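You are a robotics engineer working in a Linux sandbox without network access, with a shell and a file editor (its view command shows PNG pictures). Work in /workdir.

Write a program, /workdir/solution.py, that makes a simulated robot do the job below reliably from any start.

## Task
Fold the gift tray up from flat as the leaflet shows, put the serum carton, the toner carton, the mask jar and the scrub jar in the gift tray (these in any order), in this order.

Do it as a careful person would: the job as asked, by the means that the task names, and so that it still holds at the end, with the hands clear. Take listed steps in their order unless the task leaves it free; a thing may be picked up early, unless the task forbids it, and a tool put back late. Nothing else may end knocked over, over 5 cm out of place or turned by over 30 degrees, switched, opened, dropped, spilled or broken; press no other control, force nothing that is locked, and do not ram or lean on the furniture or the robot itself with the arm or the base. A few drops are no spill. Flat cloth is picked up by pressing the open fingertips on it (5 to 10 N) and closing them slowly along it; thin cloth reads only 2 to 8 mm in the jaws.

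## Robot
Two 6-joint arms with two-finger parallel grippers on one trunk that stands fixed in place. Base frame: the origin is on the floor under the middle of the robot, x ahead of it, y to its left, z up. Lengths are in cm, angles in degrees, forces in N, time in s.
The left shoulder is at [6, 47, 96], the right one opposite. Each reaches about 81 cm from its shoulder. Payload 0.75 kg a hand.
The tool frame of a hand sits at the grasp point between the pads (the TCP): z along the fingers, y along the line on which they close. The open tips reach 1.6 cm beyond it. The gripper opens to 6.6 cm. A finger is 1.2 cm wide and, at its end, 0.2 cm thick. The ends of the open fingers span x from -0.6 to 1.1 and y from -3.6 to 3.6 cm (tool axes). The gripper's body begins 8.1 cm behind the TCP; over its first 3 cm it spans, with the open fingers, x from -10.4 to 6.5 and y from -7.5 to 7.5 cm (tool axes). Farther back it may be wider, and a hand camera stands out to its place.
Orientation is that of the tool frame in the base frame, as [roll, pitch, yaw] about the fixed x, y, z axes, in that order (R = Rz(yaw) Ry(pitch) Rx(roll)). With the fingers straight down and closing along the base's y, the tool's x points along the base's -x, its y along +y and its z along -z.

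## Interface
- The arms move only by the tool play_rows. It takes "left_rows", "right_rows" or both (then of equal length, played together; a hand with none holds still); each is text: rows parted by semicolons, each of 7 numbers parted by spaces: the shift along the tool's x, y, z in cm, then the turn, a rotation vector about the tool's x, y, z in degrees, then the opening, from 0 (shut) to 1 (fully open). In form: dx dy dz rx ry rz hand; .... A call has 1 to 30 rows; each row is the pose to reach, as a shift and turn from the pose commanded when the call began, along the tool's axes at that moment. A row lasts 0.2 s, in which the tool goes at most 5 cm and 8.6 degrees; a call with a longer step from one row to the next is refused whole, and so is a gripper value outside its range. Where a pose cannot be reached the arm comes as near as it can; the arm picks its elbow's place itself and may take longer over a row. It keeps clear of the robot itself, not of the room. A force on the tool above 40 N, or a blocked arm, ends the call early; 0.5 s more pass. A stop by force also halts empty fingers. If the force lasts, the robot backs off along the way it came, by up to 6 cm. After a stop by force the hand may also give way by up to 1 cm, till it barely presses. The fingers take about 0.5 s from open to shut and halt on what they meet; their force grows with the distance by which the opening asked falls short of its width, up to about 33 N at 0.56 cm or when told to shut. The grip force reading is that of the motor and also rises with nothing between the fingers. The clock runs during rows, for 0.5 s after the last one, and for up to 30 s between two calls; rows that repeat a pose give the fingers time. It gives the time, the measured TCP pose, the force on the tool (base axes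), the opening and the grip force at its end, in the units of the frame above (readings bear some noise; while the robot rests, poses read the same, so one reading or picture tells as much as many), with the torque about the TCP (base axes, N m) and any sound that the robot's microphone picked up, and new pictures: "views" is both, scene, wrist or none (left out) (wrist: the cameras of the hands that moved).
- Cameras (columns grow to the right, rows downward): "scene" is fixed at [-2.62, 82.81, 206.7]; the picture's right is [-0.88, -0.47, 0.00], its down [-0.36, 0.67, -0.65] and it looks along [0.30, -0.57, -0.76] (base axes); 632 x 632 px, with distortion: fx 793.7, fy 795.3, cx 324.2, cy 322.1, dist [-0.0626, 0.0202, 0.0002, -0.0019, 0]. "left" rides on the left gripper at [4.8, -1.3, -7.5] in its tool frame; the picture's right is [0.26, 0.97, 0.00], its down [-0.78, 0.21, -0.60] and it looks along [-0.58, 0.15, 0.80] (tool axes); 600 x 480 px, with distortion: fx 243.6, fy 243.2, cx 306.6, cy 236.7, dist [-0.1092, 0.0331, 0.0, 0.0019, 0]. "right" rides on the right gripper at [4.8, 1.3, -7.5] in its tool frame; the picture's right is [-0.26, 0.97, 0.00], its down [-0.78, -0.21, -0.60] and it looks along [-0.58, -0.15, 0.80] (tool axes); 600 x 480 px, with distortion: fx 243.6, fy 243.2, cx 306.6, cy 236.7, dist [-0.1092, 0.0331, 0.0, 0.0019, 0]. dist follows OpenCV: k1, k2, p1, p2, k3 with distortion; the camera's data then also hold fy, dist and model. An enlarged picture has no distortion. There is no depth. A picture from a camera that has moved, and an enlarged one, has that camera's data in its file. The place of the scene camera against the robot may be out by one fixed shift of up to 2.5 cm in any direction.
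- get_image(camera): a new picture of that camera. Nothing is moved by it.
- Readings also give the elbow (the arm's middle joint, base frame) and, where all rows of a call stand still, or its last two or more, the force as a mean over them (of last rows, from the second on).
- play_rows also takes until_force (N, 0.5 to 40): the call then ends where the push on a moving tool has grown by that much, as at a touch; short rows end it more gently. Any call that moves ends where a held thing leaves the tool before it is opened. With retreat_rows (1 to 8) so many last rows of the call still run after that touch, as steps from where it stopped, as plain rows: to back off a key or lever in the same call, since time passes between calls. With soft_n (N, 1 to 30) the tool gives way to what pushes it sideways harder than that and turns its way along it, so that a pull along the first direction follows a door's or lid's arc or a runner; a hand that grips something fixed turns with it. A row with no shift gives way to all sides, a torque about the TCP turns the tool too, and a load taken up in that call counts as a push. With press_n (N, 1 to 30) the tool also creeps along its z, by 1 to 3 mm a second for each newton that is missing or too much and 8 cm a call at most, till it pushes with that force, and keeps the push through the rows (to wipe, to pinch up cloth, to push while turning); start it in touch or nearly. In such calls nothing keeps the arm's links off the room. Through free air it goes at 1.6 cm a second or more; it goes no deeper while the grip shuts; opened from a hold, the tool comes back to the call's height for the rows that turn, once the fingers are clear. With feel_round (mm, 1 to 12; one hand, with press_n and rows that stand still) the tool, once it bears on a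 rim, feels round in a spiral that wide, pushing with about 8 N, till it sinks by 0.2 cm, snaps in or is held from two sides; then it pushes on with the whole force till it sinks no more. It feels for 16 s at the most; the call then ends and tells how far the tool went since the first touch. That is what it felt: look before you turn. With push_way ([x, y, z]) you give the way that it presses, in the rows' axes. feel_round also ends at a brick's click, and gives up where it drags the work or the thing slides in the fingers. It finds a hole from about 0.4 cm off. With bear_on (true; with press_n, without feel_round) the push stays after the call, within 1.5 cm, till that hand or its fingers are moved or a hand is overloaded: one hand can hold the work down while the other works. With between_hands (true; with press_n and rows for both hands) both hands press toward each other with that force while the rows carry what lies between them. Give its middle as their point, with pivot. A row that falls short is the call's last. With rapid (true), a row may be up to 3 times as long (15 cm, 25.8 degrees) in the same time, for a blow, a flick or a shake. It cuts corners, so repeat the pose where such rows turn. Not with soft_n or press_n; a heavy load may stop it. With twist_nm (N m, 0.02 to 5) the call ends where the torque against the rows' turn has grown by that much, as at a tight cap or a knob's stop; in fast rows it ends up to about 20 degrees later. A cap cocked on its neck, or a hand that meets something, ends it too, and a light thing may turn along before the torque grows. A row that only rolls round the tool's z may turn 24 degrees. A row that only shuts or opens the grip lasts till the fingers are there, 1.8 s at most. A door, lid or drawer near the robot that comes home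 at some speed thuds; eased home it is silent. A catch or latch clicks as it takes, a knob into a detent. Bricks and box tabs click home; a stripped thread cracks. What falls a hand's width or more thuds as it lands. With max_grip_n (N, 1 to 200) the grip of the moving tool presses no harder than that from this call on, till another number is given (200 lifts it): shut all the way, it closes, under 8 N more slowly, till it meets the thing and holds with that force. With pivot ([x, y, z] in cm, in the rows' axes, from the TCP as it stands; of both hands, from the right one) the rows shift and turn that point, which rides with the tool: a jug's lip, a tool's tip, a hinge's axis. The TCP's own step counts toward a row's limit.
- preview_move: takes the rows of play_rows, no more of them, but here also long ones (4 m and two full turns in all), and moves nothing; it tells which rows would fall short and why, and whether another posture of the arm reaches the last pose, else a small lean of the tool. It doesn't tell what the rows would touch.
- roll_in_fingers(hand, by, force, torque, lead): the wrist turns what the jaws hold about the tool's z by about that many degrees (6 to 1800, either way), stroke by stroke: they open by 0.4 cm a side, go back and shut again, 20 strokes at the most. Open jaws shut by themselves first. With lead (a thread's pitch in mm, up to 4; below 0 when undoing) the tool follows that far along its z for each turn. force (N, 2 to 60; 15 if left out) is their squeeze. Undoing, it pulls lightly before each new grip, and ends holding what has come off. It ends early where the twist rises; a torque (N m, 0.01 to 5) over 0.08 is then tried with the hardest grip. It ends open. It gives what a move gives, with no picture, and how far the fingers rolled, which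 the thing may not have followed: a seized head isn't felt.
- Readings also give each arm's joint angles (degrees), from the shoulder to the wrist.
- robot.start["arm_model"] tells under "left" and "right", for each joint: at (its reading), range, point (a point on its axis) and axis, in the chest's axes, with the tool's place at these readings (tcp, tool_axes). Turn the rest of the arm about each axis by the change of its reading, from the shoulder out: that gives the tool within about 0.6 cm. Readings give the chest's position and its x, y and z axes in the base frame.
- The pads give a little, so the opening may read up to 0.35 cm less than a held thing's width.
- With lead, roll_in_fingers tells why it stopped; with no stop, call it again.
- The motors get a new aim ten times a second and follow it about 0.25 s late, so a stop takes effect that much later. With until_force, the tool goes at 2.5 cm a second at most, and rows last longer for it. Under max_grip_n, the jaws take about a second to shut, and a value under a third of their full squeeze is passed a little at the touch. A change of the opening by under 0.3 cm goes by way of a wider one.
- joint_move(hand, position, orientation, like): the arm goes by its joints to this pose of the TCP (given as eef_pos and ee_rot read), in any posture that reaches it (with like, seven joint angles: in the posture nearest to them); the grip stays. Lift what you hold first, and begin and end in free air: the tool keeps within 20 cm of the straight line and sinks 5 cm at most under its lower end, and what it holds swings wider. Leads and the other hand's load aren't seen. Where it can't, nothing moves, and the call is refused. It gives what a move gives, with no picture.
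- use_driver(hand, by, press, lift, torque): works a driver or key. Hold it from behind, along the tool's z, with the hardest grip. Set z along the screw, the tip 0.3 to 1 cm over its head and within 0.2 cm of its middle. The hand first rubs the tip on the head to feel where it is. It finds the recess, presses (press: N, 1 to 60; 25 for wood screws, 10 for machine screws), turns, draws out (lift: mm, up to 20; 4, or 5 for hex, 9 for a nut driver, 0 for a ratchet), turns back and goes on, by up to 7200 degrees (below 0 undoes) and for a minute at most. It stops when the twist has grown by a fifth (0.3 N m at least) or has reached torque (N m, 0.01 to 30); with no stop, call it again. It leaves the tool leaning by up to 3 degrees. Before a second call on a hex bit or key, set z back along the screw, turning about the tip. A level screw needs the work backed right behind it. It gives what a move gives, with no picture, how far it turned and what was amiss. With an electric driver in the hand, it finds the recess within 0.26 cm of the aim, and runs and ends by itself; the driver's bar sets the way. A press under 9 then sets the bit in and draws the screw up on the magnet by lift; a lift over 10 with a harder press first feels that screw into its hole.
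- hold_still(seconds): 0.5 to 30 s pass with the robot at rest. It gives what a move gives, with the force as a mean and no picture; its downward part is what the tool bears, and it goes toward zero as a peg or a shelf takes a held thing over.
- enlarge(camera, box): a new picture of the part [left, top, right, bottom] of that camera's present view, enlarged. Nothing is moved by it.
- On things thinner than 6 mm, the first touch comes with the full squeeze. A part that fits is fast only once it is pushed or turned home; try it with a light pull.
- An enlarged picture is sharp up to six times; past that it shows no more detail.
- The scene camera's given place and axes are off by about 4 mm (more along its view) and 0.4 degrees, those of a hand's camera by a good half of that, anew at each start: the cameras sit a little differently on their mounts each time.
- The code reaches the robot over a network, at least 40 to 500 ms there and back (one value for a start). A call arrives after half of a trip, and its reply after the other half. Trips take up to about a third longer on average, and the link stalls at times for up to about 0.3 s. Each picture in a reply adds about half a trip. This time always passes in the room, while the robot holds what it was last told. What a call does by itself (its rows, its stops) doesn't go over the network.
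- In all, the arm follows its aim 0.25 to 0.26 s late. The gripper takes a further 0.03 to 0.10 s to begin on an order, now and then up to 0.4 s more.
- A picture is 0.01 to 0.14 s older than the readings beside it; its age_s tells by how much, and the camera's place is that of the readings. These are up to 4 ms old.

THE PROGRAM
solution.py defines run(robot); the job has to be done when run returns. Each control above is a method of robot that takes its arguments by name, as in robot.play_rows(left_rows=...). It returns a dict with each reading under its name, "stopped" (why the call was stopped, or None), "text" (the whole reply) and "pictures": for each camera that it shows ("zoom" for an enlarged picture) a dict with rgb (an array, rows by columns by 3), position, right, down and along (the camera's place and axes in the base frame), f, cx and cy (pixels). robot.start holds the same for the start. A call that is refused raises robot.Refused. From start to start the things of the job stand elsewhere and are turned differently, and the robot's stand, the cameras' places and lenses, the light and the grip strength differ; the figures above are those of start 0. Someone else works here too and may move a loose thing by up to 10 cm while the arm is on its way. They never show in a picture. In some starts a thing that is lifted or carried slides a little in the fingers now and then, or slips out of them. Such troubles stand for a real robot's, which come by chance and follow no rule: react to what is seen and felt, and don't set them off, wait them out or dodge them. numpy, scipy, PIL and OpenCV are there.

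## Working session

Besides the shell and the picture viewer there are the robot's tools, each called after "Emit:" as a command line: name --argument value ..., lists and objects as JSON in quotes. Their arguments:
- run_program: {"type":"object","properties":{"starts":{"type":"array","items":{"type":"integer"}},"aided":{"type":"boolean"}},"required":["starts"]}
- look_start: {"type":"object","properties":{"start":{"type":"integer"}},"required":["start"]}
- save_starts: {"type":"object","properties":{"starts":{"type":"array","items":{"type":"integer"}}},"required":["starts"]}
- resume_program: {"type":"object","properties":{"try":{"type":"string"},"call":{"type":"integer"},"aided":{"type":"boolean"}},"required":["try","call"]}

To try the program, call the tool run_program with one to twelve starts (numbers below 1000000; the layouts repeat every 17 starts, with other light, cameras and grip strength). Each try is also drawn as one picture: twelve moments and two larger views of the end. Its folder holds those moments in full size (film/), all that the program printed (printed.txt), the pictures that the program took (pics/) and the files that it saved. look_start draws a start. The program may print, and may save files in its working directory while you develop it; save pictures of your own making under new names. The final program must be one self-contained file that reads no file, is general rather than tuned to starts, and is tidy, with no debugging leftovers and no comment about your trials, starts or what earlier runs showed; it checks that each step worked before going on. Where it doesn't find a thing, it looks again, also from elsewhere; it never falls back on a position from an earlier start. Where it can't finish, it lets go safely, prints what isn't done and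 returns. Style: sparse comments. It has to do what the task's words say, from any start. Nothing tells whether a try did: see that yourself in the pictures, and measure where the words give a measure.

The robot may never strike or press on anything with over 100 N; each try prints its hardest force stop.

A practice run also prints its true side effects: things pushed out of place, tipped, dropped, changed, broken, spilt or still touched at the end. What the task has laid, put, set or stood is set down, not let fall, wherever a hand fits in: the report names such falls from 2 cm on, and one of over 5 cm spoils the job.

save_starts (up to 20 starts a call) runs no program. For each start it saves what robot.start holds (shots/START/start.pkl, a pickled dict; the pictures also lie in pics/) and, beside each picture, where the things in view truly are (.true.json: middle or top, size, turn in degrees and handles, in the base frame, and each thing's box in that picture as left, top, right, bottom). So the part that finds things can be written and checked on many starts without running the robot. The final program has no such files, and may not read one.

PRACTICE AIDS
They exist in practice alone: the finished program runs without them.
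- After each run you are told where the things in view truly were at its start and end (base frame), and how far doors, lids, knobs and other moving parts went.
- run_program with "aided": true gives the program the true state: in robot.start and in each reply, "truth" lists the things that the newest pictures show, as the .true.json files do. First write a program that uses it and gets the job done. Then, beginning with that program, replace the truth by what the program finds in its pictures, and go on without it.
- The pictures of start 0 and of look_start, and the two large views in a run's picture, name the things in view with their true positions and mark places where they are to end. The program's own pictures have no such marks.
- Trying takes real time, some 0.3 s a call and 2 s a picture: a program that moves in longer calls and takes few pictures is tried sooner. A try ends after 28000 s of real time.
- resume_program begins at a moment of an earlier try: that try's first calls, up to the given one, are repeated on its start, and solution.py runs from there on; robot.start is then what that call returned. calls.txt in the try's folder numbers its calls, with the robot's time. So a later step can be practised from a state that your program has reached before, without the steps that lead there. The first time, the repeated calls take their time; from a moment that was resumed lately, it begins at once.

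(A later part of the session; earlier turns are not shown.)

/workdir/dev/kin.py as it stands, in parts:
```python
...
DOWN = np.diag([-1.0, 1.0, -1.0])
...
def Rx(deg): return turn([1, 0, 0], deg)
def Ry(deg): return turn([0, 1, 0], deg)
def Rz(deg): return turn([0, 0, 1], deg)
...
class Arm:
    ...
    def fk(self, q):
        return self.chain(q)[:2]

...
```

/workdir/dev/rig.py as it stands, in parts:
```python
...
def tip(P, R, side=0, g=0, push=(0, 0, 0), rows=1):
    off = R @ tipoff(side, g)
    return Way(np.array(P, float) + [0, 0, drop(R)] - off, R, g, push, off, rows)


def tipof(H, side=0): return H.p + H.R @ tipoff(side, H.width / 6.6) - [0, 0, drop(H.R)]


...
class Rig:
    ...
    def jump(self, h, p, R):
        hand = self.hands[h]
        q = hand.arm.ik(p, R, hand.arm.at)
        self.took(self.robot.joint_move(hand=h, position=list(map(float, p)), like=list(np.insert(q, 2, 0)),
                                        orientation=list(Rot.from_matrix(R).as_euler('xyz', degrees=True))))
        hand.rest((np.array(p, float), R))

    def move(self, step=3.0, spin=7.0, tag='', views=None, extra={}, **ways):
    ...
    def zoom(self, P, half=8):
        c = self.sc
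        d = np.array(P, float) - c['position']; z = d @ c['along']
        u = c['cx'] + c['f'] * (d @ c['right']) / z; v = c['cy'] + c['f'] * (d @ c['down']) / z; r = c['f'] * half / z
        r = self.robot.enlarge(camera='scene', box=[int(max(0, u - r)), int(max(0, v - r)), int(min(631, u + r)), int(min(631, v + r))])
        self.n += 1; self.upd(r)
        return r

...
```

Emit:
run_program --starts '[2]' --aided true

```text
start 2: the program ran to its end; ended at 61 s after 61 calls; force stops 0; side effects: gift tray is still touched; picture: runs/027_start2/film.png
truly, at the start (base frame, cm): gift tray middle [50.0, 5.8, 74.9], turned -90.0 degrees; serum carton middle [64.5, 36.3, 76.5], turned -25.0 degrees; gift tray inside top [50.4, 5.8, 75.1], turned -90.0 degrees; toner carton middle [62.3, -28.4, 76.5], turned 155.0 degrees; mask jar middle [52.9, 42.6, 76.6], turned 169.0 degrees; scrub jar middle [38.5, -29.7, 76.8], turned 110.0 degrees; gift tray right front ear middle [40.4, -9.6, 74.9], turned to 0.0 degrees (shut 90.0, open 0.0); gift tray left front ear middle [40.4, 21.2, 74.9], turned to 0.0 degrees (shut 90.0, open 0.0); gift tray left outer wall middle [50.0, 20.9, 74.9], turned to 0.0 degrees (shut 90.0, open 0.0); gift tray left wall top middle [50.0, 23.8, 74.9], turned to -0.0 degrees (shut 90.0, open 0.0); gift tray right wall top middle [50.0, -12.2, 74.9], turned to -0.0 degrees (shut 90.0, open 0.0); gift tray right inner wall middle [50.0, -15.1, 74.9], turned to -0.0 degrees (shut 90.0, open 0.0); gift tray left inner wall middle [50.0, 26.7, 74.9], turned to -0.0 degrees (shut 90.0, open 0.0); gift tray right outer wall middle [50.0, -9.4, 74.9], turned to 0.0 degrees (shut 90.0, open 0.0); gift tray front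 wall middle [40.3, 5.8, 74.9], turned to -0.0 degrees (shut 90.0, open 0.0); blue work board middle [52.0, 5.8, 74.4], turned -90.0 degrees
truly, at the end (base frame, cm): gift tray middle [50.3, 6.3, 74.9], turned -90.0 degrees; serum carton middle [64.6, 36.4, 76.5], turned -25.0 degrees; gift tray inside top [50.7, 6.3, 75.1], turned -90.0 degrees; toner carton middle [62.3, -28.3, 76.5], turned 155.0 degrees; mask jar middle [52.9, 42.7, 76.6], turned 170.0 degrees; scrub jar middle [38.5, -29.6, 76.8], turned 110.0 degrees; blue work board middle [52.0, 5.9, 74.4], turned -90.0 degrees; gift tray right front ear middle [41.2, -9.2, 76.3], turned to 0.0 degrees (shut 90.0, open 0.0); gift tray front wall middle [41.0, 6.2, 76.4], turned to 33.7 degrees (shut 90.0, open 0.0); gift tray right outer wall middle [50.4, -8.9, 75.0], turned to 0.2 degrees (shut 90.0, open 0.0); gift tray back wall middle [60.0, 6.4, 75.0], turned to 0.2 degrees (shut 90.0, open 0.0); gift tray right wall top middle [50.4, -11.8, 75.0], turned to -0.0 degrees (shut 90.0, open 0.0); gift tray right back ear middle [60.0, -9.1, 75.0], turned to 0.1 degrees (shut 90.0, open 0.0); gift tray right inner wall middle [50.4, -14.6, 75.0], turned to -0.0 degrees (shut 90.0, open 0.0); gift tray left outer wall middle [50.2, 21.4, 75.0], turned to 0.1 degrees (shut 90.0, open 0.0); gift tray left front ear middle [41.0, 21.6, 76.3], turned to 0.0 degrees (shut 90.0, open 0.0)
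truly, parts that move: gift tray right front ear turns from 90 (shut) to 0 (open) degrees: 0 at the start, 0 to 0.1 on the way, 0 at the end; gift tray left front ear turns from 90 (shut) to 0 (open) degrees: 0 at the start, 0 to 0 on the way, 0 at the end; gift tray left outer wall turns from 90 (shut) to 0 (open) degrees: 0 at the start, 0 to 0.1 on the way, 0.1 at the end; gift tray left wall top turns from 90 (shut) to 0 (open) degrees: -0 at the start, -0 to -0 on the way, -0 at the end; gift tray right wall top turns from 90 (shut) to 0 (open) degrees: -0 at the start, -0 to -0 on the way, -0 at the end; gift tray right inner wall turns from 90 (shut) to 0 (open) degrees: -0 at the start, -0 to -0 on the way, -0 at the end; gift tray left inner wall turns from 90 (shut) to 0 (open) degrees: -0 at the start, -0 to -0 on the way, -0 at the end; gift tray right outer wall turns from 90 (shut) to 0 (open) degrees: 0 at the start, 0 to 0.2 on the way, 0.2 at the end
[4] hold l p[51.    0.65 77.52] e[0.   0.01 0.58] F[-7.   7.2 15.2] q5=48  T[50.0, 5.8, 74.9] -90.0
[ 1.  -6.   0.9]
[5] hold l p[50.52  0.85 77.37] e[-0.49  0.18 -0.14] F[  9.2 -15.4  22.8] q5=47  T[50.0, 5.8, 74.9] -90.0
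8 6 20 0.07 [-12.2  -8.1   0.1] [-14.1  -4.2   8.1]  T[50.0, 5.8, 74.9] -90.0
 0.6:0.13,0.1,-5 0.8:0.22,1.5,-6 1.1:0.49,4.3,-7 1.4:0.69,6.6,-8 1.6:0.83,8.3,-7 1.9:2.38,0.0,-2 T[50.0, 5.9, 74.9] -90.0
8 11 20 0.07 [-12.1  -8.    0.1] [-26.1 -11.   15.6]  T[50.0, 5.9, 74.9] -90.0
 0.6:0.13,0.1,-5 0.8:0.16,0.5,-6 1.1:0.39,3.1,-6 1.4:0.71,6.1,-6 1.6:0.94,8.8,-7 1.9:2.65,0.0,-2 T[50.1, 6.1, 74.9] -90.0
3 11 20 0.05 [-12.1  -8.2   0. ] [-21.5  -5.9  17.8]  T[50.1, 6.1, 74.9] -90.0
 0.6:0.08,0.1,-3 0.8:0.13,0.3,-5 1.1:0.16,0.7,-6 1.4:0.33,2.6,-6 1.6:0.57,5.2,-7 1.9:0.82,8.1,-7 2.1:0.96,10.2,-7 2.4:1.21,12.8,-8 2.6:1.43,15.2,-9 2.9:1.68,18.0,-8 3.1:1.93,20.7,-12 3.4:3.70,4.4,-1 3.6:4.20,4.4,-3 3.9:4.41,4.4,-3fw=4 T[50.2, 6.2, 74.9] -90.0
16 11 20 0.09 [-12.1  -8.1   0.1] [-20.9  -7.5  11.4] fw=4 T[50.2, 6.2, 74.9] -90.0
 0.6:0.32,6.5,-4 0.8:0.48,8.0,-4 1.1:0.77,11.3,-5 1.4:0.93,13.1,-5 1.6:1.15,15.6,-6 1.9:1.31,17.6,-6 2.1:1.61,21.2,-6 2.4:1.80,23.5,-7 2.6:2.31,30.1,-5 2.9:3.27,43.1,-3 3.1:3.82,52.7,-4 3.4:4.14,62.9,-5 3.6:4.22,66.4,-5 3.9:4.43,71.4,-6fw=34 T[50.3, 6.3, 74.9] -90.0
```

```bash
cd /workdir; cat > /tmp/lg.py <<'EOF'
import pickle,numpy as np,sys
np.set_printoptions(precision=2,suppress=True,linewidth=200)
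K=np.array([70,265,227,10,37,10.])
L=pickle.load(open(sys.argv[1],'rb'))
for l in L[int(sys.argv[2]):int(sys.argv[3])]:
    d=l['cmd']-l['q']-l['mid']
    print(l['h'][0],'d',d,'way',l['way'].round(0),'w',l['w'][:3]*100,'tau',np.radians(d)*K,'want',l['J'].T@l['w'])
EOF
python /tmp/lg.py runs/027_start2/log.pkl 3 42
```

```text
r d [ 0.33  0.56 -0.16 -0.24 -0.62  0.51] way [ 1.  1. -1. -1. -1.  1.] w [0. 0. 0.] tau [ 0.41  2.61 -0.62 -0.04 -0.4   0.09] want [0. 0. 0. 0. 0. 0.]
r d [ 0.33  1.36  0.54  0.   -0.46 -0.44] way [ 1.  1. -0.  1. -1. -1.] w [ 0.  0. -3.] tau [ 0.41  6.29  2.16  0.   -0.3  -0.08] want [ 0.    1.63  0.88 -0.11  0.14 -0.03]
r d [-2.95  1.04 -0.4  -0.9  -1.33 -0.84] way [-1.  1. -1.  1.  1. -1.] w [ 6.  0. -3.] tau [-3.61  4.83 -1.6  -0.16 -0.86 -0.15] want [-2.69  0.84 -0.58 -0.63 -0.78 -0.04]
r d [-2.95 -1.7  -0.76 -0.27 -1.01  0.06] way [-1. -1. -1. -1.  1.  1.] w [6. 0. 2.] tau [-3.61 -7.84 -3.01 -0.05 -0.65  0.01] want [-2.69 -1.9  -2.07 -0.46 -1.03  0.01]
r d [-2.95 -1.88 -0.78 -0.38 -0.92 -0.14] way [-1. -1. -1. -1.  1.  1.] w [6. 0. 2.] tau [-3.61 -8.69 -3.09 -0.07 -0.59 -0.02] want [-2.69 -1.89 -2.06 -0.46 -1.03  0.01]
r d [-2.96 -1.85 -0.81 -0.49 -0.81 -0.14] way [-1. -1. -1. -1.  1.  1.] w [6. 0. 2.] tau [-3.62 -8.57 -3.21 -0.09 -0.53 -0.02] want [-2.69 -1.88 -2.06 -0.46 -1.03  0.01]
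r d [-2.98 -1.91 -0.87 -0.49 -0.59 -0.06] way [-1. -1. -1. -1.  1.  1.] w [6. 0. 2.] tau [-3.64 -8.83 -3.45 -0.09 -0.38 -0.01] want [-2.69 -1.88 -2.06 -0.46 -1.02  0.01]
r d [-3.01 -1.95 -0.96 -0.59 -0.46  0.01] way [-1. -1. -1. -1.  1.  1.] w [6. 0. 2.] tau [-3.68 -9.03 -3.81 -0.1  -0.3   0.  ] want [-2.69 -1.87 -2.06 -0.47 -1.02  0.01]
r d [-0.55 -0.87 -0.48 -0.08  0.11 -0.03] way [-1. -1. -1. -1.  1.  1.] w [6. 0. 2.] tau [-0.67 -4.02 -1.92 -0.01  0.07 -0.01] want [-2.63 -1.86 -2.11 -0.45 -1.05  0.01]
r d [-0.1  -0.97  0.66  0.13 -0.02  0.16] way [ 1. -1.  1. -1. -1.  1.] w [0. 0. 0.] tau [-0.13 -4.47  2.6   0.02 -0.01  0.03] want [0. 0. 0. 0. 0. 0.]
r d [-0.33 -0.75 -0.5  -0.02 -0.01  0.15] way [-1. -1. -1. -1.  1.  1.] w [0. 0. 0.] tau [-0.41 -3.48 -2.   -0.   -0.    0.03] want [0. 0. 0. 0. 0. 0.]
r d [-0.23  1.48  0.2  -0.18 -0.25 -0.48] way [-1.  1. -0.  1. -1. -1.] w [ 0.  0. -3.] tau [-0.28  6.84  0.81 -0.03 -0.16 -0.08] want [ 0.    1.63  0.88 -0.11  0.14 -0.03]
r d [-5.22  0.82 -0.46 -2.22 -2.46 -0.46] way [-1.  1. -1.  1.  1. -1.] w [11.  0. -3.] tau [-6.38  3.81 -1.84 -0.39 -1.59 -0.08] want [-4.97  0.2  -1.77 -1.09 -1.51 -0.05]
r d [-5.22 -1.91 -0.82 -1.24 -2.23 -0.26] way [-1. -1. -1. -1.  1.  1.] w [11.  0.  2.] tau [-6.38 -8.85 -3.24 -0.22 -1.44 -0.04] want [-4.96 -2.55 -3.26 -0.93 -1.75 -0.  ]
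r d [-5.22 -2.19 -0.84 -1.26 -1.94 -0.26] way [-1. -1. -1. -1.  1.  1.] w [11.  0.  2.] tau [ -6.38 -10.15  -3.32  -0.22  -1.25  -0.04] want [-4.96 -2.55 -3.26 -0.93 -1.75 -0.  ]
r d [-5.23 -2.26 -0.77 -1.39 -1.94 -0.26] way [-1. -1. -1. -1.  1.  1.] w [11.  0.  2.] tau [ -6.39 -10.47  -3.04  -0.24  -1.25  -0.05] want [-4.97 -2.53 -3.25 -0.94 -1.75 -0.  ]
r d [-5.25 -2.12 -0.83 -1.22 -1.62 -0.28] way [-1. -1. -1. -1.  1.  1.] w [11.  0.  2.] tau [-6.41 -9.8  -3.27 -0.21 -1.04 -0.05] want [-4.97 -2.51 -3.24 -0.94 -1.74 -0.  ]
r d [-5.28 -2.06 -0.92 -1.24 -1.48 -0.31] way [-1. -1. -1. -1.  1.  1.] w [11.  0.  2.] tau [-6.45 -9.52 -3.63 -0.22 -0.95 -0.05] want [-4.97 -2.49 -3.23 -0.95 -1.73 -0.  ]
r d [-0.52 -0.87 -0.44 -0.05 -0.4  -0.36] way [-1. -1. -1. -1.  1.  1.] w [11.  0.  2.] tau [-0.63 -4.03 -1.74 -0.01 -0.26 -0.06] want [-4.69 -2.5  -3.42 -0.87 -1.82 -0.  ]
r d [-0.13 -0.94  0.71  0.55 -0.01  0.01] way [ 1. -1.  1. -1. -1.  1.] w [0. 0. 0.] tau [-0.16 -4.37  2.81  0.1  -0.01  0.  ] want [0. 0. 0. 0. 0. 0.]
r d [-0.21  0.38 -0.17  0.42  0.29 -0.67] way [-1.  1. -1.  1.  1. -1.] w [0. 0. 0.] tau [-0.26  1.78 -0.67  0.07  0.19 -0.12] want [0. 0. 0. 0. 0. 0.]
r d [-0.21  1.21  0.65 -0.23 -0.61 -0.58] way [-1.  1. -0.  1. -1. -1.] w [ 0.  0. -3.] tau [-0.26  5.59  2.57 -0.04 -0.4  -0.1 ] want [ 0.    1.63  0.86 -0.16  0.08 -0.03]
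r d [-5.18  1.07 -0.64 -2.66 -2.53 -0.69] way [-1.  1. -1. -1.  1. -1.] w [11.  0. -3.] tau [-6.33  4.95 -2.55 -0.46 -1.64 -0.12] want [-4.97  0.16 -1.8  -1.17 -1.7  -0.05]
r d [-5.28 -1.78 -0.95 -1.05 -2.19 -0.33] way [-1. -1. -1. -1.  1.  1.] w [11.  0.  2.] tau [-6.45 -8.25 -3.78 -0.18 -1.41 -0.06] want [-4.97 -2.6  -3.25 -0.95 -1.86 -0.  ]
r d [-5.28 -2.06 -0.99 -1.18 -1.91 -0.31] way [-1. -1. -1. -1.  1.  1.] w [11.  0.  2.] tau [-6.45 -9.51 -3.94 -0.21 -1.24 -0.05] want [-4.97 -2.6  -3.25 -0.95 -1.86 -0.  ]
r d [-5.28 -2.22 -1.03 -1.31 -1.62 -0.29] way [-1. -1. -1. -1.  1.  1.] w [11.  0.  2.] tau [ -6.46 -10.26  -4.08  -0.23  -1.05  -0.05] want [-4.97 -2.59 -3.25 -0.95 -1.86 -0.  ]
r d [-5.2  -2.26 -1.09 -1.45 -1.52 -0.28] way [-1. -1. -1. -1.  1.  1.] w [11.  0.  2.] tau [ -6.36 -10.47  -4.32  -0.25  -0.98  -0.05] want [-4.97 -2.58 -3.25 -0.95 -1.86 -0.  ]
r d [-5.23 -2.29 -1.09 -1.49 -1.49 -0.18] way [-1. -1. -1. -1.  1.  1.] w [11.  0.  2.] tau [ -6.39 -10.6   -4.31  -0.26  -0.96  -0.03] want [-4.97 -2.57 -3.24 -0.96 -1.85 -0.  ]
r d [-5.27 -2.2  -1.22 -1.62 -1.34 -0.08] way [-1. -1. -1. -1.  1.  1.] w [11.  0.  2.] tau [ -6.44 -10.19  -4.83  -0.28  -0.87  -0.01] want [-4.97 -2.55 -3.23 -0.96 -1.85 -0.  ]
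r d [-5.32 -2.2  -1.39 -1.76 -1.18  0.  ] way [-1. -1. -1. -1.  1.  1.] w [11.  0.  2.] tau [ -6.5  -10.16  -5.49  -0.31  -0.76   0.  ] want [-4.97 -2.53 -3.23 -0.97 -1.85 -0.  ]
r d [-5.28 -2.17 -1.49 -1.9  -1.09  0.18] way [-1. -1. -1. -1.  1.  1.] w [11.  0.  2.] tau [ -6.45 -10.04  -5.91  -0.33  -0.7    0.03] want [-4.97 -2.52 -3.22 -0.97 -1.85 -0.  ]
r d [-5.36 -2.32 -1.44 -2.04 -1.19  0.25] way [-1. -1. -1. -1.  1.  1.] w [11.  0.  2.] tau [ -6.54 -10.74  -5.69  -0.36  -0.77   0.04] want [-4.97 -2.51 -3.22 -0.98 -1.85 -0.  ]
r d [-5.34 -2.25 -1.52 -2.17 -1.16  0.32] way [-1. -1. -1. -1.  1.  1.] w [11.  0.  2.] tau [ -6.53 -10.42  -6.04  -0.38  -0.75   0.06] want [-4.97 -2.5  -3.21 -0.99 -1.85 -0.  ]
r d [-5.44 -2.26 -1.46 -1.91 -1.41 -0.33] way [-1. -1. -1. -1.  1.  1.] w [11.  0.  2.] tau [ -6.65 -10.45  -5.77  -0.33  -0.91  -0.06] want [-4.97 -2.48 -3.2  -1.01 -1.84  0.  ]
r d [-0.76 -1.13 -0.34 -0.34 -0.6  -0.19] way [-1. -1. -1. -1.  1.  1.] w [11.  0.  2.] tau [-0.92 -5.21 -1.35 -0.06 -0.39 -0.03] want [-4.69 -2.47 -3.35 -0.94 -1.92 -0.  ]
r d [ 0.11 -0.88 -0.48 -0.07  0.01 -0.15] way [-1. -1. -1. -1.  1.  1.] w [11.  0.  2.] tau [ 0.14 -4.06 -1.89 -0.01  0.01 -0.03] want [-4.62 -2.45 -3.37 -0.93 -1.94 -0.  ]
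r d [-0.03 -0.7  -0.78 -0.21  0.45 -0.03] way [-1. -1. -1. -1.  1.  1.] w [11.  0.  2.] tau [-0.04 -3.23 -3.08 -0.04  0.29 -0.01] want [-4.63 -2.43 -3.36 -0.93 -1.94 -0.  ]
r d [ 0.17  0.35  0.92  0.13 -0.02  0.1 ] way [ 1.  0.  1.  1. -1.  1.] w [0. 0. 0.] tau [ 0.21  1.62  3.65  0.02 -0.01  0.02] want [0. 0. 0. 0. 0. 0.]
r d [ 0.33 -1.17  1.34 -1.22 -0.99  1.15] way [ 1. -1.  1. -1. -1.  1.] w [0. 0. 0.] tau [ 0.4  -5.43  5.3  -0.21 -0.64  0.2 ] want [0. 0. 0. 0. 0. 0.]
```

```bash
cd /workdir; cat > dev/e11.py <<'EOF'
def run(robot):
    g=Rig(robot)
    def frame():
        T=g.truth['gift tray']; return np.array([*T['centre'][:2],74.8]),Rz(T['yaw']+90)
    c,Y=frame()
    W=lambda u,v,z: c+Y@np.array([u,v,z])
    loc=lambda P: (Y.T@(P-c)).round(1)
    NAME={1:'left',-1:'right'}
    def ori(s,lean,pitch): return Y@Rx(-s*lean)@Ry(pitch)@Rz(-90*s)@DOWN
    def go(s,ways,**k): g.move(**{NAME[s]:ways},**k)
    def hold(s,u,v,R,F=24,up=3):
        H=g.hands[NAME[s]]
        go(s,[tip(W(u,v,up),R)]); go(s,[tip(W(u,v,0.3),R,push=(0,0,-4))],step=0.7)
        P=tipof(H); go(s,[tip(P,R,push=(0,0,-F))],tag='hold')
    def lift(s,up=3):
        H=g.hands[NAME[s]]; go(s,[tip(tipof(H)+[0,0,up],H.arm.fk(H.goal)[1])])
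    s=-1 if c[1]<0 else 1; p=-s
    HP=g.hands[NAME[p]]
    RH=ori(s,35,-10)
    g.jump(NAME[s],W(8,s*12,14),RH); g.jump(NAME[p],W(-9,p*12,14),ori(p,20,-8))
    hold(s,10,s*4,RH)
    v=p*6; R=ori(p,20,-8); F=7
    go(p,[tip(W(-13.1,v,2),R,-p,1)]); go(p,[tip(W(-13.1,v,-0.2),R,-p,1,push=(0,0,-3))],step=0.8); z0=tipof(HP,-p)[2]-74.8
    go(p,[tip(W(-12.15,v,z0),R,-p,1,push=(3,0,-3)),tip(W(-12.15,v,z0),R,-p,1,push=(F,0,-3))],step=1,tag='push')
    def arc(a,F,tau=8):
        b=np.radians(a); return tip(W(7.15-19.3*np.cos(b),v,z0+19.3*np.sin(b)),ori(p,20,-tau),-p,1,push=(F*np.cos(b),0,1.5-F*np.sin(b)))
    go(p,[arc(a,F) for a in range(2,13,2)],step=0.5,tag='l12')
    go(p,[arc(a,F) for a in range(14,25,2)],step=0.7,tag='l24')
    go(p,[arc(a,F) for a in range(26,41,2)],step=0.7,tag='l40'); g.zoom(W(0,0,5),28)
    go(p,[arc(a,F-2) for a in range(38,15,-2)],step=1.4,tag='l16')
    R=ori(p,20,-25)
    go(p,[tip(W(-13,v,5),ori(p,20,-8),-p,1)],tag='free'); g.zoom(W(0,0,5),28)
    go(p,[tip(W(-13,v,0.6),R,-p,1),tip(W(-11,v,0.4),R,-p,1)],tag='under')
    lift(s); c,Y=frame()
    hold(s,2.5,s*4,ori(s,35,0))
    def plow(p,d,v,taus,r=3.8):
        ways=[]
        for a in range(20,171,10):
            b=np.radians(a); tau=np.interp(a,[20,90,170],taus)
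            n=np.array([-d*np.sin(b),0,np.cos(b)]); e=np.array([d*np.cos(b),0,np.sin(b)])
            P=np.array([d*7.15,v,0.15])+r*e-0.15*n
            if a<60: P[2]-=0.9*(60-a)/40
            ways.append(tip(W(*P),ori(p,20,d*tau),d*p,1,push=Y@n*np.interp(a,[20,40,140,170],[2,5,5,10])))
        go(p,ways[:5],step=1,tag='p60'); go(p,ways[5:11],step=1,tag='p120'); go(p,ways[11:],step=1,tag='p170'); g.zoom(W(0,0,5),28)
        back=[]
        for a in (150,120,90,70):
            b=np.radians(a)
            back.append(tip(W(d*(7.15+r*np.cos(b)+0.3),v,0.3+r*np.sin(b)),ori(p,20,d*taus[1]),d*p,1))
        go(p,back+[tip(W(d*9.5,v,8),ori(p,20,d*taus[1]),d*p,1)],tag='back')
    plow(p,-1,v,(25,20,10))
    lift(s,8); c,Y=frame()
    go(p,[tip(W(-1,p*4,9),ori(p,35,0))])
    hold(p,-2,p*4,ori(p,35,0))
    R=ori(s,25,15); v=s*8
    go(s,[tip(W(13.2,v,6),R,s,1)]); go(s,[tip(W(13.2,v,0.1),R,s,1),tip(W(11.5,v,0.1),R,s,1)],step=1,tag='behind')
    plow(s,1,v,(15,10,10))
    lift(p,8); g.zoom(W(0,0,5),28)
EOF
./mk dev/kin.py dev/rig.py dev/e11.py
```

```text
(no output)
```

Emit:
run_program --starts '[16]' --aided true

```text
start 16: the program ran to its end; ended at 63 s after 39 calls; force stops 0; side effects: none; picture: runs/028_start16/film.png
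truly, at the start (base frame, cm): gift tray middle [43.8, -9.3, 74.9], turned -89.0 degrees; serum carton middle [41.3, 32.9, 75.7], turned -177.0 degrees; gift tray inside top [44.2, -9.3, 75.1], turned -89.0 degrees; toner carton middle [60.9, -30.5, 76.5], turned -88.0 degrees; mask jar middle [31.8, 21.2, 76.8], turned 28.0 degrees; scrub jar middle [61.0, -40.9, 76.8], turned 49.0 degrees; gift tray left front ear middle [34.1, 6.0, 74.9], turned to 0.0 degrees (shut 90.0, open 0.0); gift tray left inner wall middle [43.6, 11.6, 74.9], turned to 0.0 degrees (shut 90.0, open 0.0); gift tray left wall top middle [43.6, 8.7, 74.9], turned to 0.0 degrees (shut 90.0, open 0.0); gift tray left outer wall middle [43.7, 5.9, 74.9], turned to 0.0 degrees (shut 90.0, open 0.0); gift tray front wall middle [34.1, -9.4, 74.9], turned to 0.0 degrees (shut 90.0, open 0.0); gift tray right front ear middle [34.4, -24.8, 74.9], turned to 0.0 degrees (shut 90.0, open 0.0); gift tray left back ear middle [53.3, 6.2, 74.9], turned to 0.0 degrees (shut 90.0, open 0.0); gift tray right outer wall middle [44.0, -24.4, 74.9], turned to 0.0 degrees (shut 90.0, open 0.0); blue work board middle [45.8, -9.3, 74.4], turned -89.0 degrees; gift tray right wall top middle [44.0, -27.3, 74.9], turned to 0.0 degrees (shut 90.0, open 0.0)
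truly, at the end (base frame, cm): gift tray middle [43.4, -9.6, 74.9], turned -94.0 degrees; serum carton middle [41.3, 32.9, 75.7], turned -177.0 degrees; gift tray inside top [43.8, -9.6, 75.1], turned -94.0 degrees; toner carton middle [60.9, -30.5, 76.5], turned -88.0 degrees; mask jar middle [31.8, 21.2, 76.8], turned 28.0 degrees; scrub jar middle [61.0, -40.9, 76.8], turned 49.0 degrees; gift tray right back ear middle [50.2, -25.5, 77.3], turned to -2.8 degrees (shut 90.0, open 0.0); gift tray front wall middle [35.7, -9.0, 77.5], turned to 77.4 degrees (shut 90.0, open 0.0); gift tray back wall middle [51.2, -10.1, 77.4], turned to 74.4 degrees (shut 90.0, open 0.0); blue work board middle [45.8, -9.3, 74.4], turned -89.0 degrees; gift tray right outer wall middle [42.3, -24.7, 75.0], turned to 0.0 degrees (shut 90.0, open 0.0); gift tray left outer wall middle [44.4, 5.5, 75.0], turned to 0.1 degrees (shut 90.0, open 0.0); gift tray left front ear middle [36.0, 6.3, 77.1], turned to -14.5 degrees (shut 90.0, open 0.0); gift tray right wall top middle [42.1, -27.6, 75.0], turned to -0.0 degrees (shut 90.0, open 0.0); gift tray left back ear middle [52.4, 5.2, 77.3], turned to -2.8 degrees (shut 90.0, open 0.0); gift tray left wall top middle [44.6, 8.4, 75.0], turned to -0.0 degrees (shut 90.0, open 0.0)
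truly, parts that move: gift tray left front ear turns from 90 (shut) to 0 (open) degrees: 0 at the start, -25.4 to 0 on the way, -14.5 at the end; gift tray left inner wall turns from 90 (shut) to 0 (open) degrees: 0 at the start, 0 to 0 on the way, -0 at the end; gift tray left wall top turns from 90 (shut) to 0 (open) degrees: 0 at the start, 0 to 0 on the way, -0 at the end; gift tray left outer wall turns from 90 (shut) to 0 (open) degrees: 0 at the start, 0 to 1.9 on the way, 0.1 at the end; gift tray front wall turns from 90 (shut) to 0 (open) degrees: 0 at the start, 0 to 146.6 on the way, 77.4 at the end; gift tray right front ear turns from 90 (shut) to 0 (open) degrees: 0 at the start, -25.4 to 0 on the way, -14.5 at the end; gift tray left back ear turns from 90 (shut) to 0 (open) degrees: 0 at the start, -2.8 to 0 on the way, -2.8 at the end; gift tray right outer wall turns from 90 (shut) to 0 (open) degrees: 0 at the start, 0 to 2.6 on the way, 0 at the end
[5] hold r p[ 52.94 -13.99  77.16] e[-0.31 -0.12 -0.1 ] F[ 9.3 10.5 17.2] q5=34  T[43.9, -9.3, 75.0] -89.0
[8] push l p[34.66 -3.04 77.36] e[ 0.08 -0.04  0.11] F[-14.4   7.1   8.6] q5=34  T[43.8, -9.3, 75.0] -89.0
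[9] l12 l p[35.06 -2.98 80.98] e[ 0.06  0.01 -0.28] F[-9.1  1.1 -3.3] q5=38 bw=10 fw=2 T[44.0, -9.4, 76.2] -90.0
[10] l24 l p[36.24 -2.97 84.82] e[-0.01 -0.   -0.28] F[-10.5   0.4  -2.7] q5=45 bw=21 fw=4 T[44.4, -9.4, 77.6] -90.0
[11] l40 l p[39.   -2.97 89.52] e[-0.1  -0.05 -0.13] F[-13.6   7.4   3.6] q5=54 bw=37 fw=4 row=2 T[45.5, -9.4, 79.3] -90.0
[13] l16 l p[35.73 -2.85 82.73] e[0.4  0.13 0.16] F[-5.9  0.4  4.1] q5=41 bw=16 fw=2 low=2 row=3 T[44.3, -9.5, 76.9] -91.0
[14] free l p[33.65 -3.07 81.97] e[-0.08 -0.06 -0.09] F[ 4.3 -7.  -3. ] q5=40 bw=13 low=2 row=3 T[44.2, -9.5, 76.5] -91.0
[16] under l p[35.03 -2.57 78.11] e[ 0.03  0.14 -0.13] F[-3.2  5.7  2.1] q5=28 bw=11 low=2 row=2 T[44.1, -9.5, 76.3] -91.0
[20] hold r p[ 45.8  -14.86  77.3 ] e[-0.35 -0.22 -0.14] F[ 5.2 11.8 18.2] q5=38 bw=11 fw=12 T[44.0, -9.6, 75.0] -92.0
[21] p60 l p[36.6  -3.03 80.64] e[-0.59 -0.14 -0.45] F[-7.7  2.3 -6.5] q5=30 bw=11 fw=48 T[44.1, -9.8, 74.9] -92.0
[22] p120 l p[41.32 -3.36 81.42] e[ 0.06 -0.31  0.44] F[-9.7  4.4  6. ] q5=37 bw=11 fw=113 T[44.1, -9.8, 74.9] -92.0
[23] p170 l p[43.24 -3.66 79.84] e[-0.21 -0.47  1.72] F[-12.3  11.3  26. ] q5=45 bw=11 fw=145 lfe=-21 rfe=-21 T[44.1, -9.8, 74.9] -92.0
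[25] back l p[36.95 -2.85 85.63] e[-0.02  0.06 -0.  ] F[ 0.4 -1.3 -2.6] q5=37 bw=11 fw=78 lfe=-14 rfe=-14 T[44.1, -9.9, 74.9] -92.0
[30] hold l p[41.85 -4.82 77.16] e[-0.27  0.28 -0.1 ] F[  5.  -15.8  14.9] q5=41 bw=11 fw=78 lfe=-14 rfe=-14 T[43.9, -10.1, 74.9] -92.0
[32] behind r p[ 52.96 -19.59  77.86] e[ 0.65 -0.4   0.36] F[13.4  5.  -3.5] q5=71 bw=12 fw=78 lfe=-14 rfe=-14 T[43.9, -10.0, 74.9] -92.0
[33] p60 r p[ 50.37 -19.53  80.94] e[ 0.48 -0.68  0.31] F[14.4  0.  -4.4] q5=69 bw=53 fw=78 lfe=-14 rfe=-14 T[43.5, -10.0, 74.9] -94.0
[34] p120 r p[ 46.31 -19.1   81.32] e[ 0.3  -0.42  0.64] F[11.2 -0.2  4.4] q5=60 bw=106 fw=78 lfe=-14 rfe=-14 T[43.5, -10.0, 74.9] -94.0
[35] p170 r p[ 45.01 -18.9   79.38] e[ 0.95 -0.29  1.26] F[ 2.6 -1.  22.7] q5=53 bw=140 fw=78 lfe=-14 rbe=-9 rfe=-14 T[43.5, -10.0, 74.9] -94.0
[37] back r p[ 49.91 -18.78  85.04] e[-0.22  0.04 -0.12] F[ 0.4  0.8 -3.8] q5=70 bw=74 fw=78 lbe=-3 lfe=-14 rbe=-3 rfe=-14 T[43.5, -10.0, 74.9] -94.0
```

```bash
cd /workdir; ./mont 500 3 $(ls runs/028_start16/pics/*zoom*.png)
```

```text
(no output)
```

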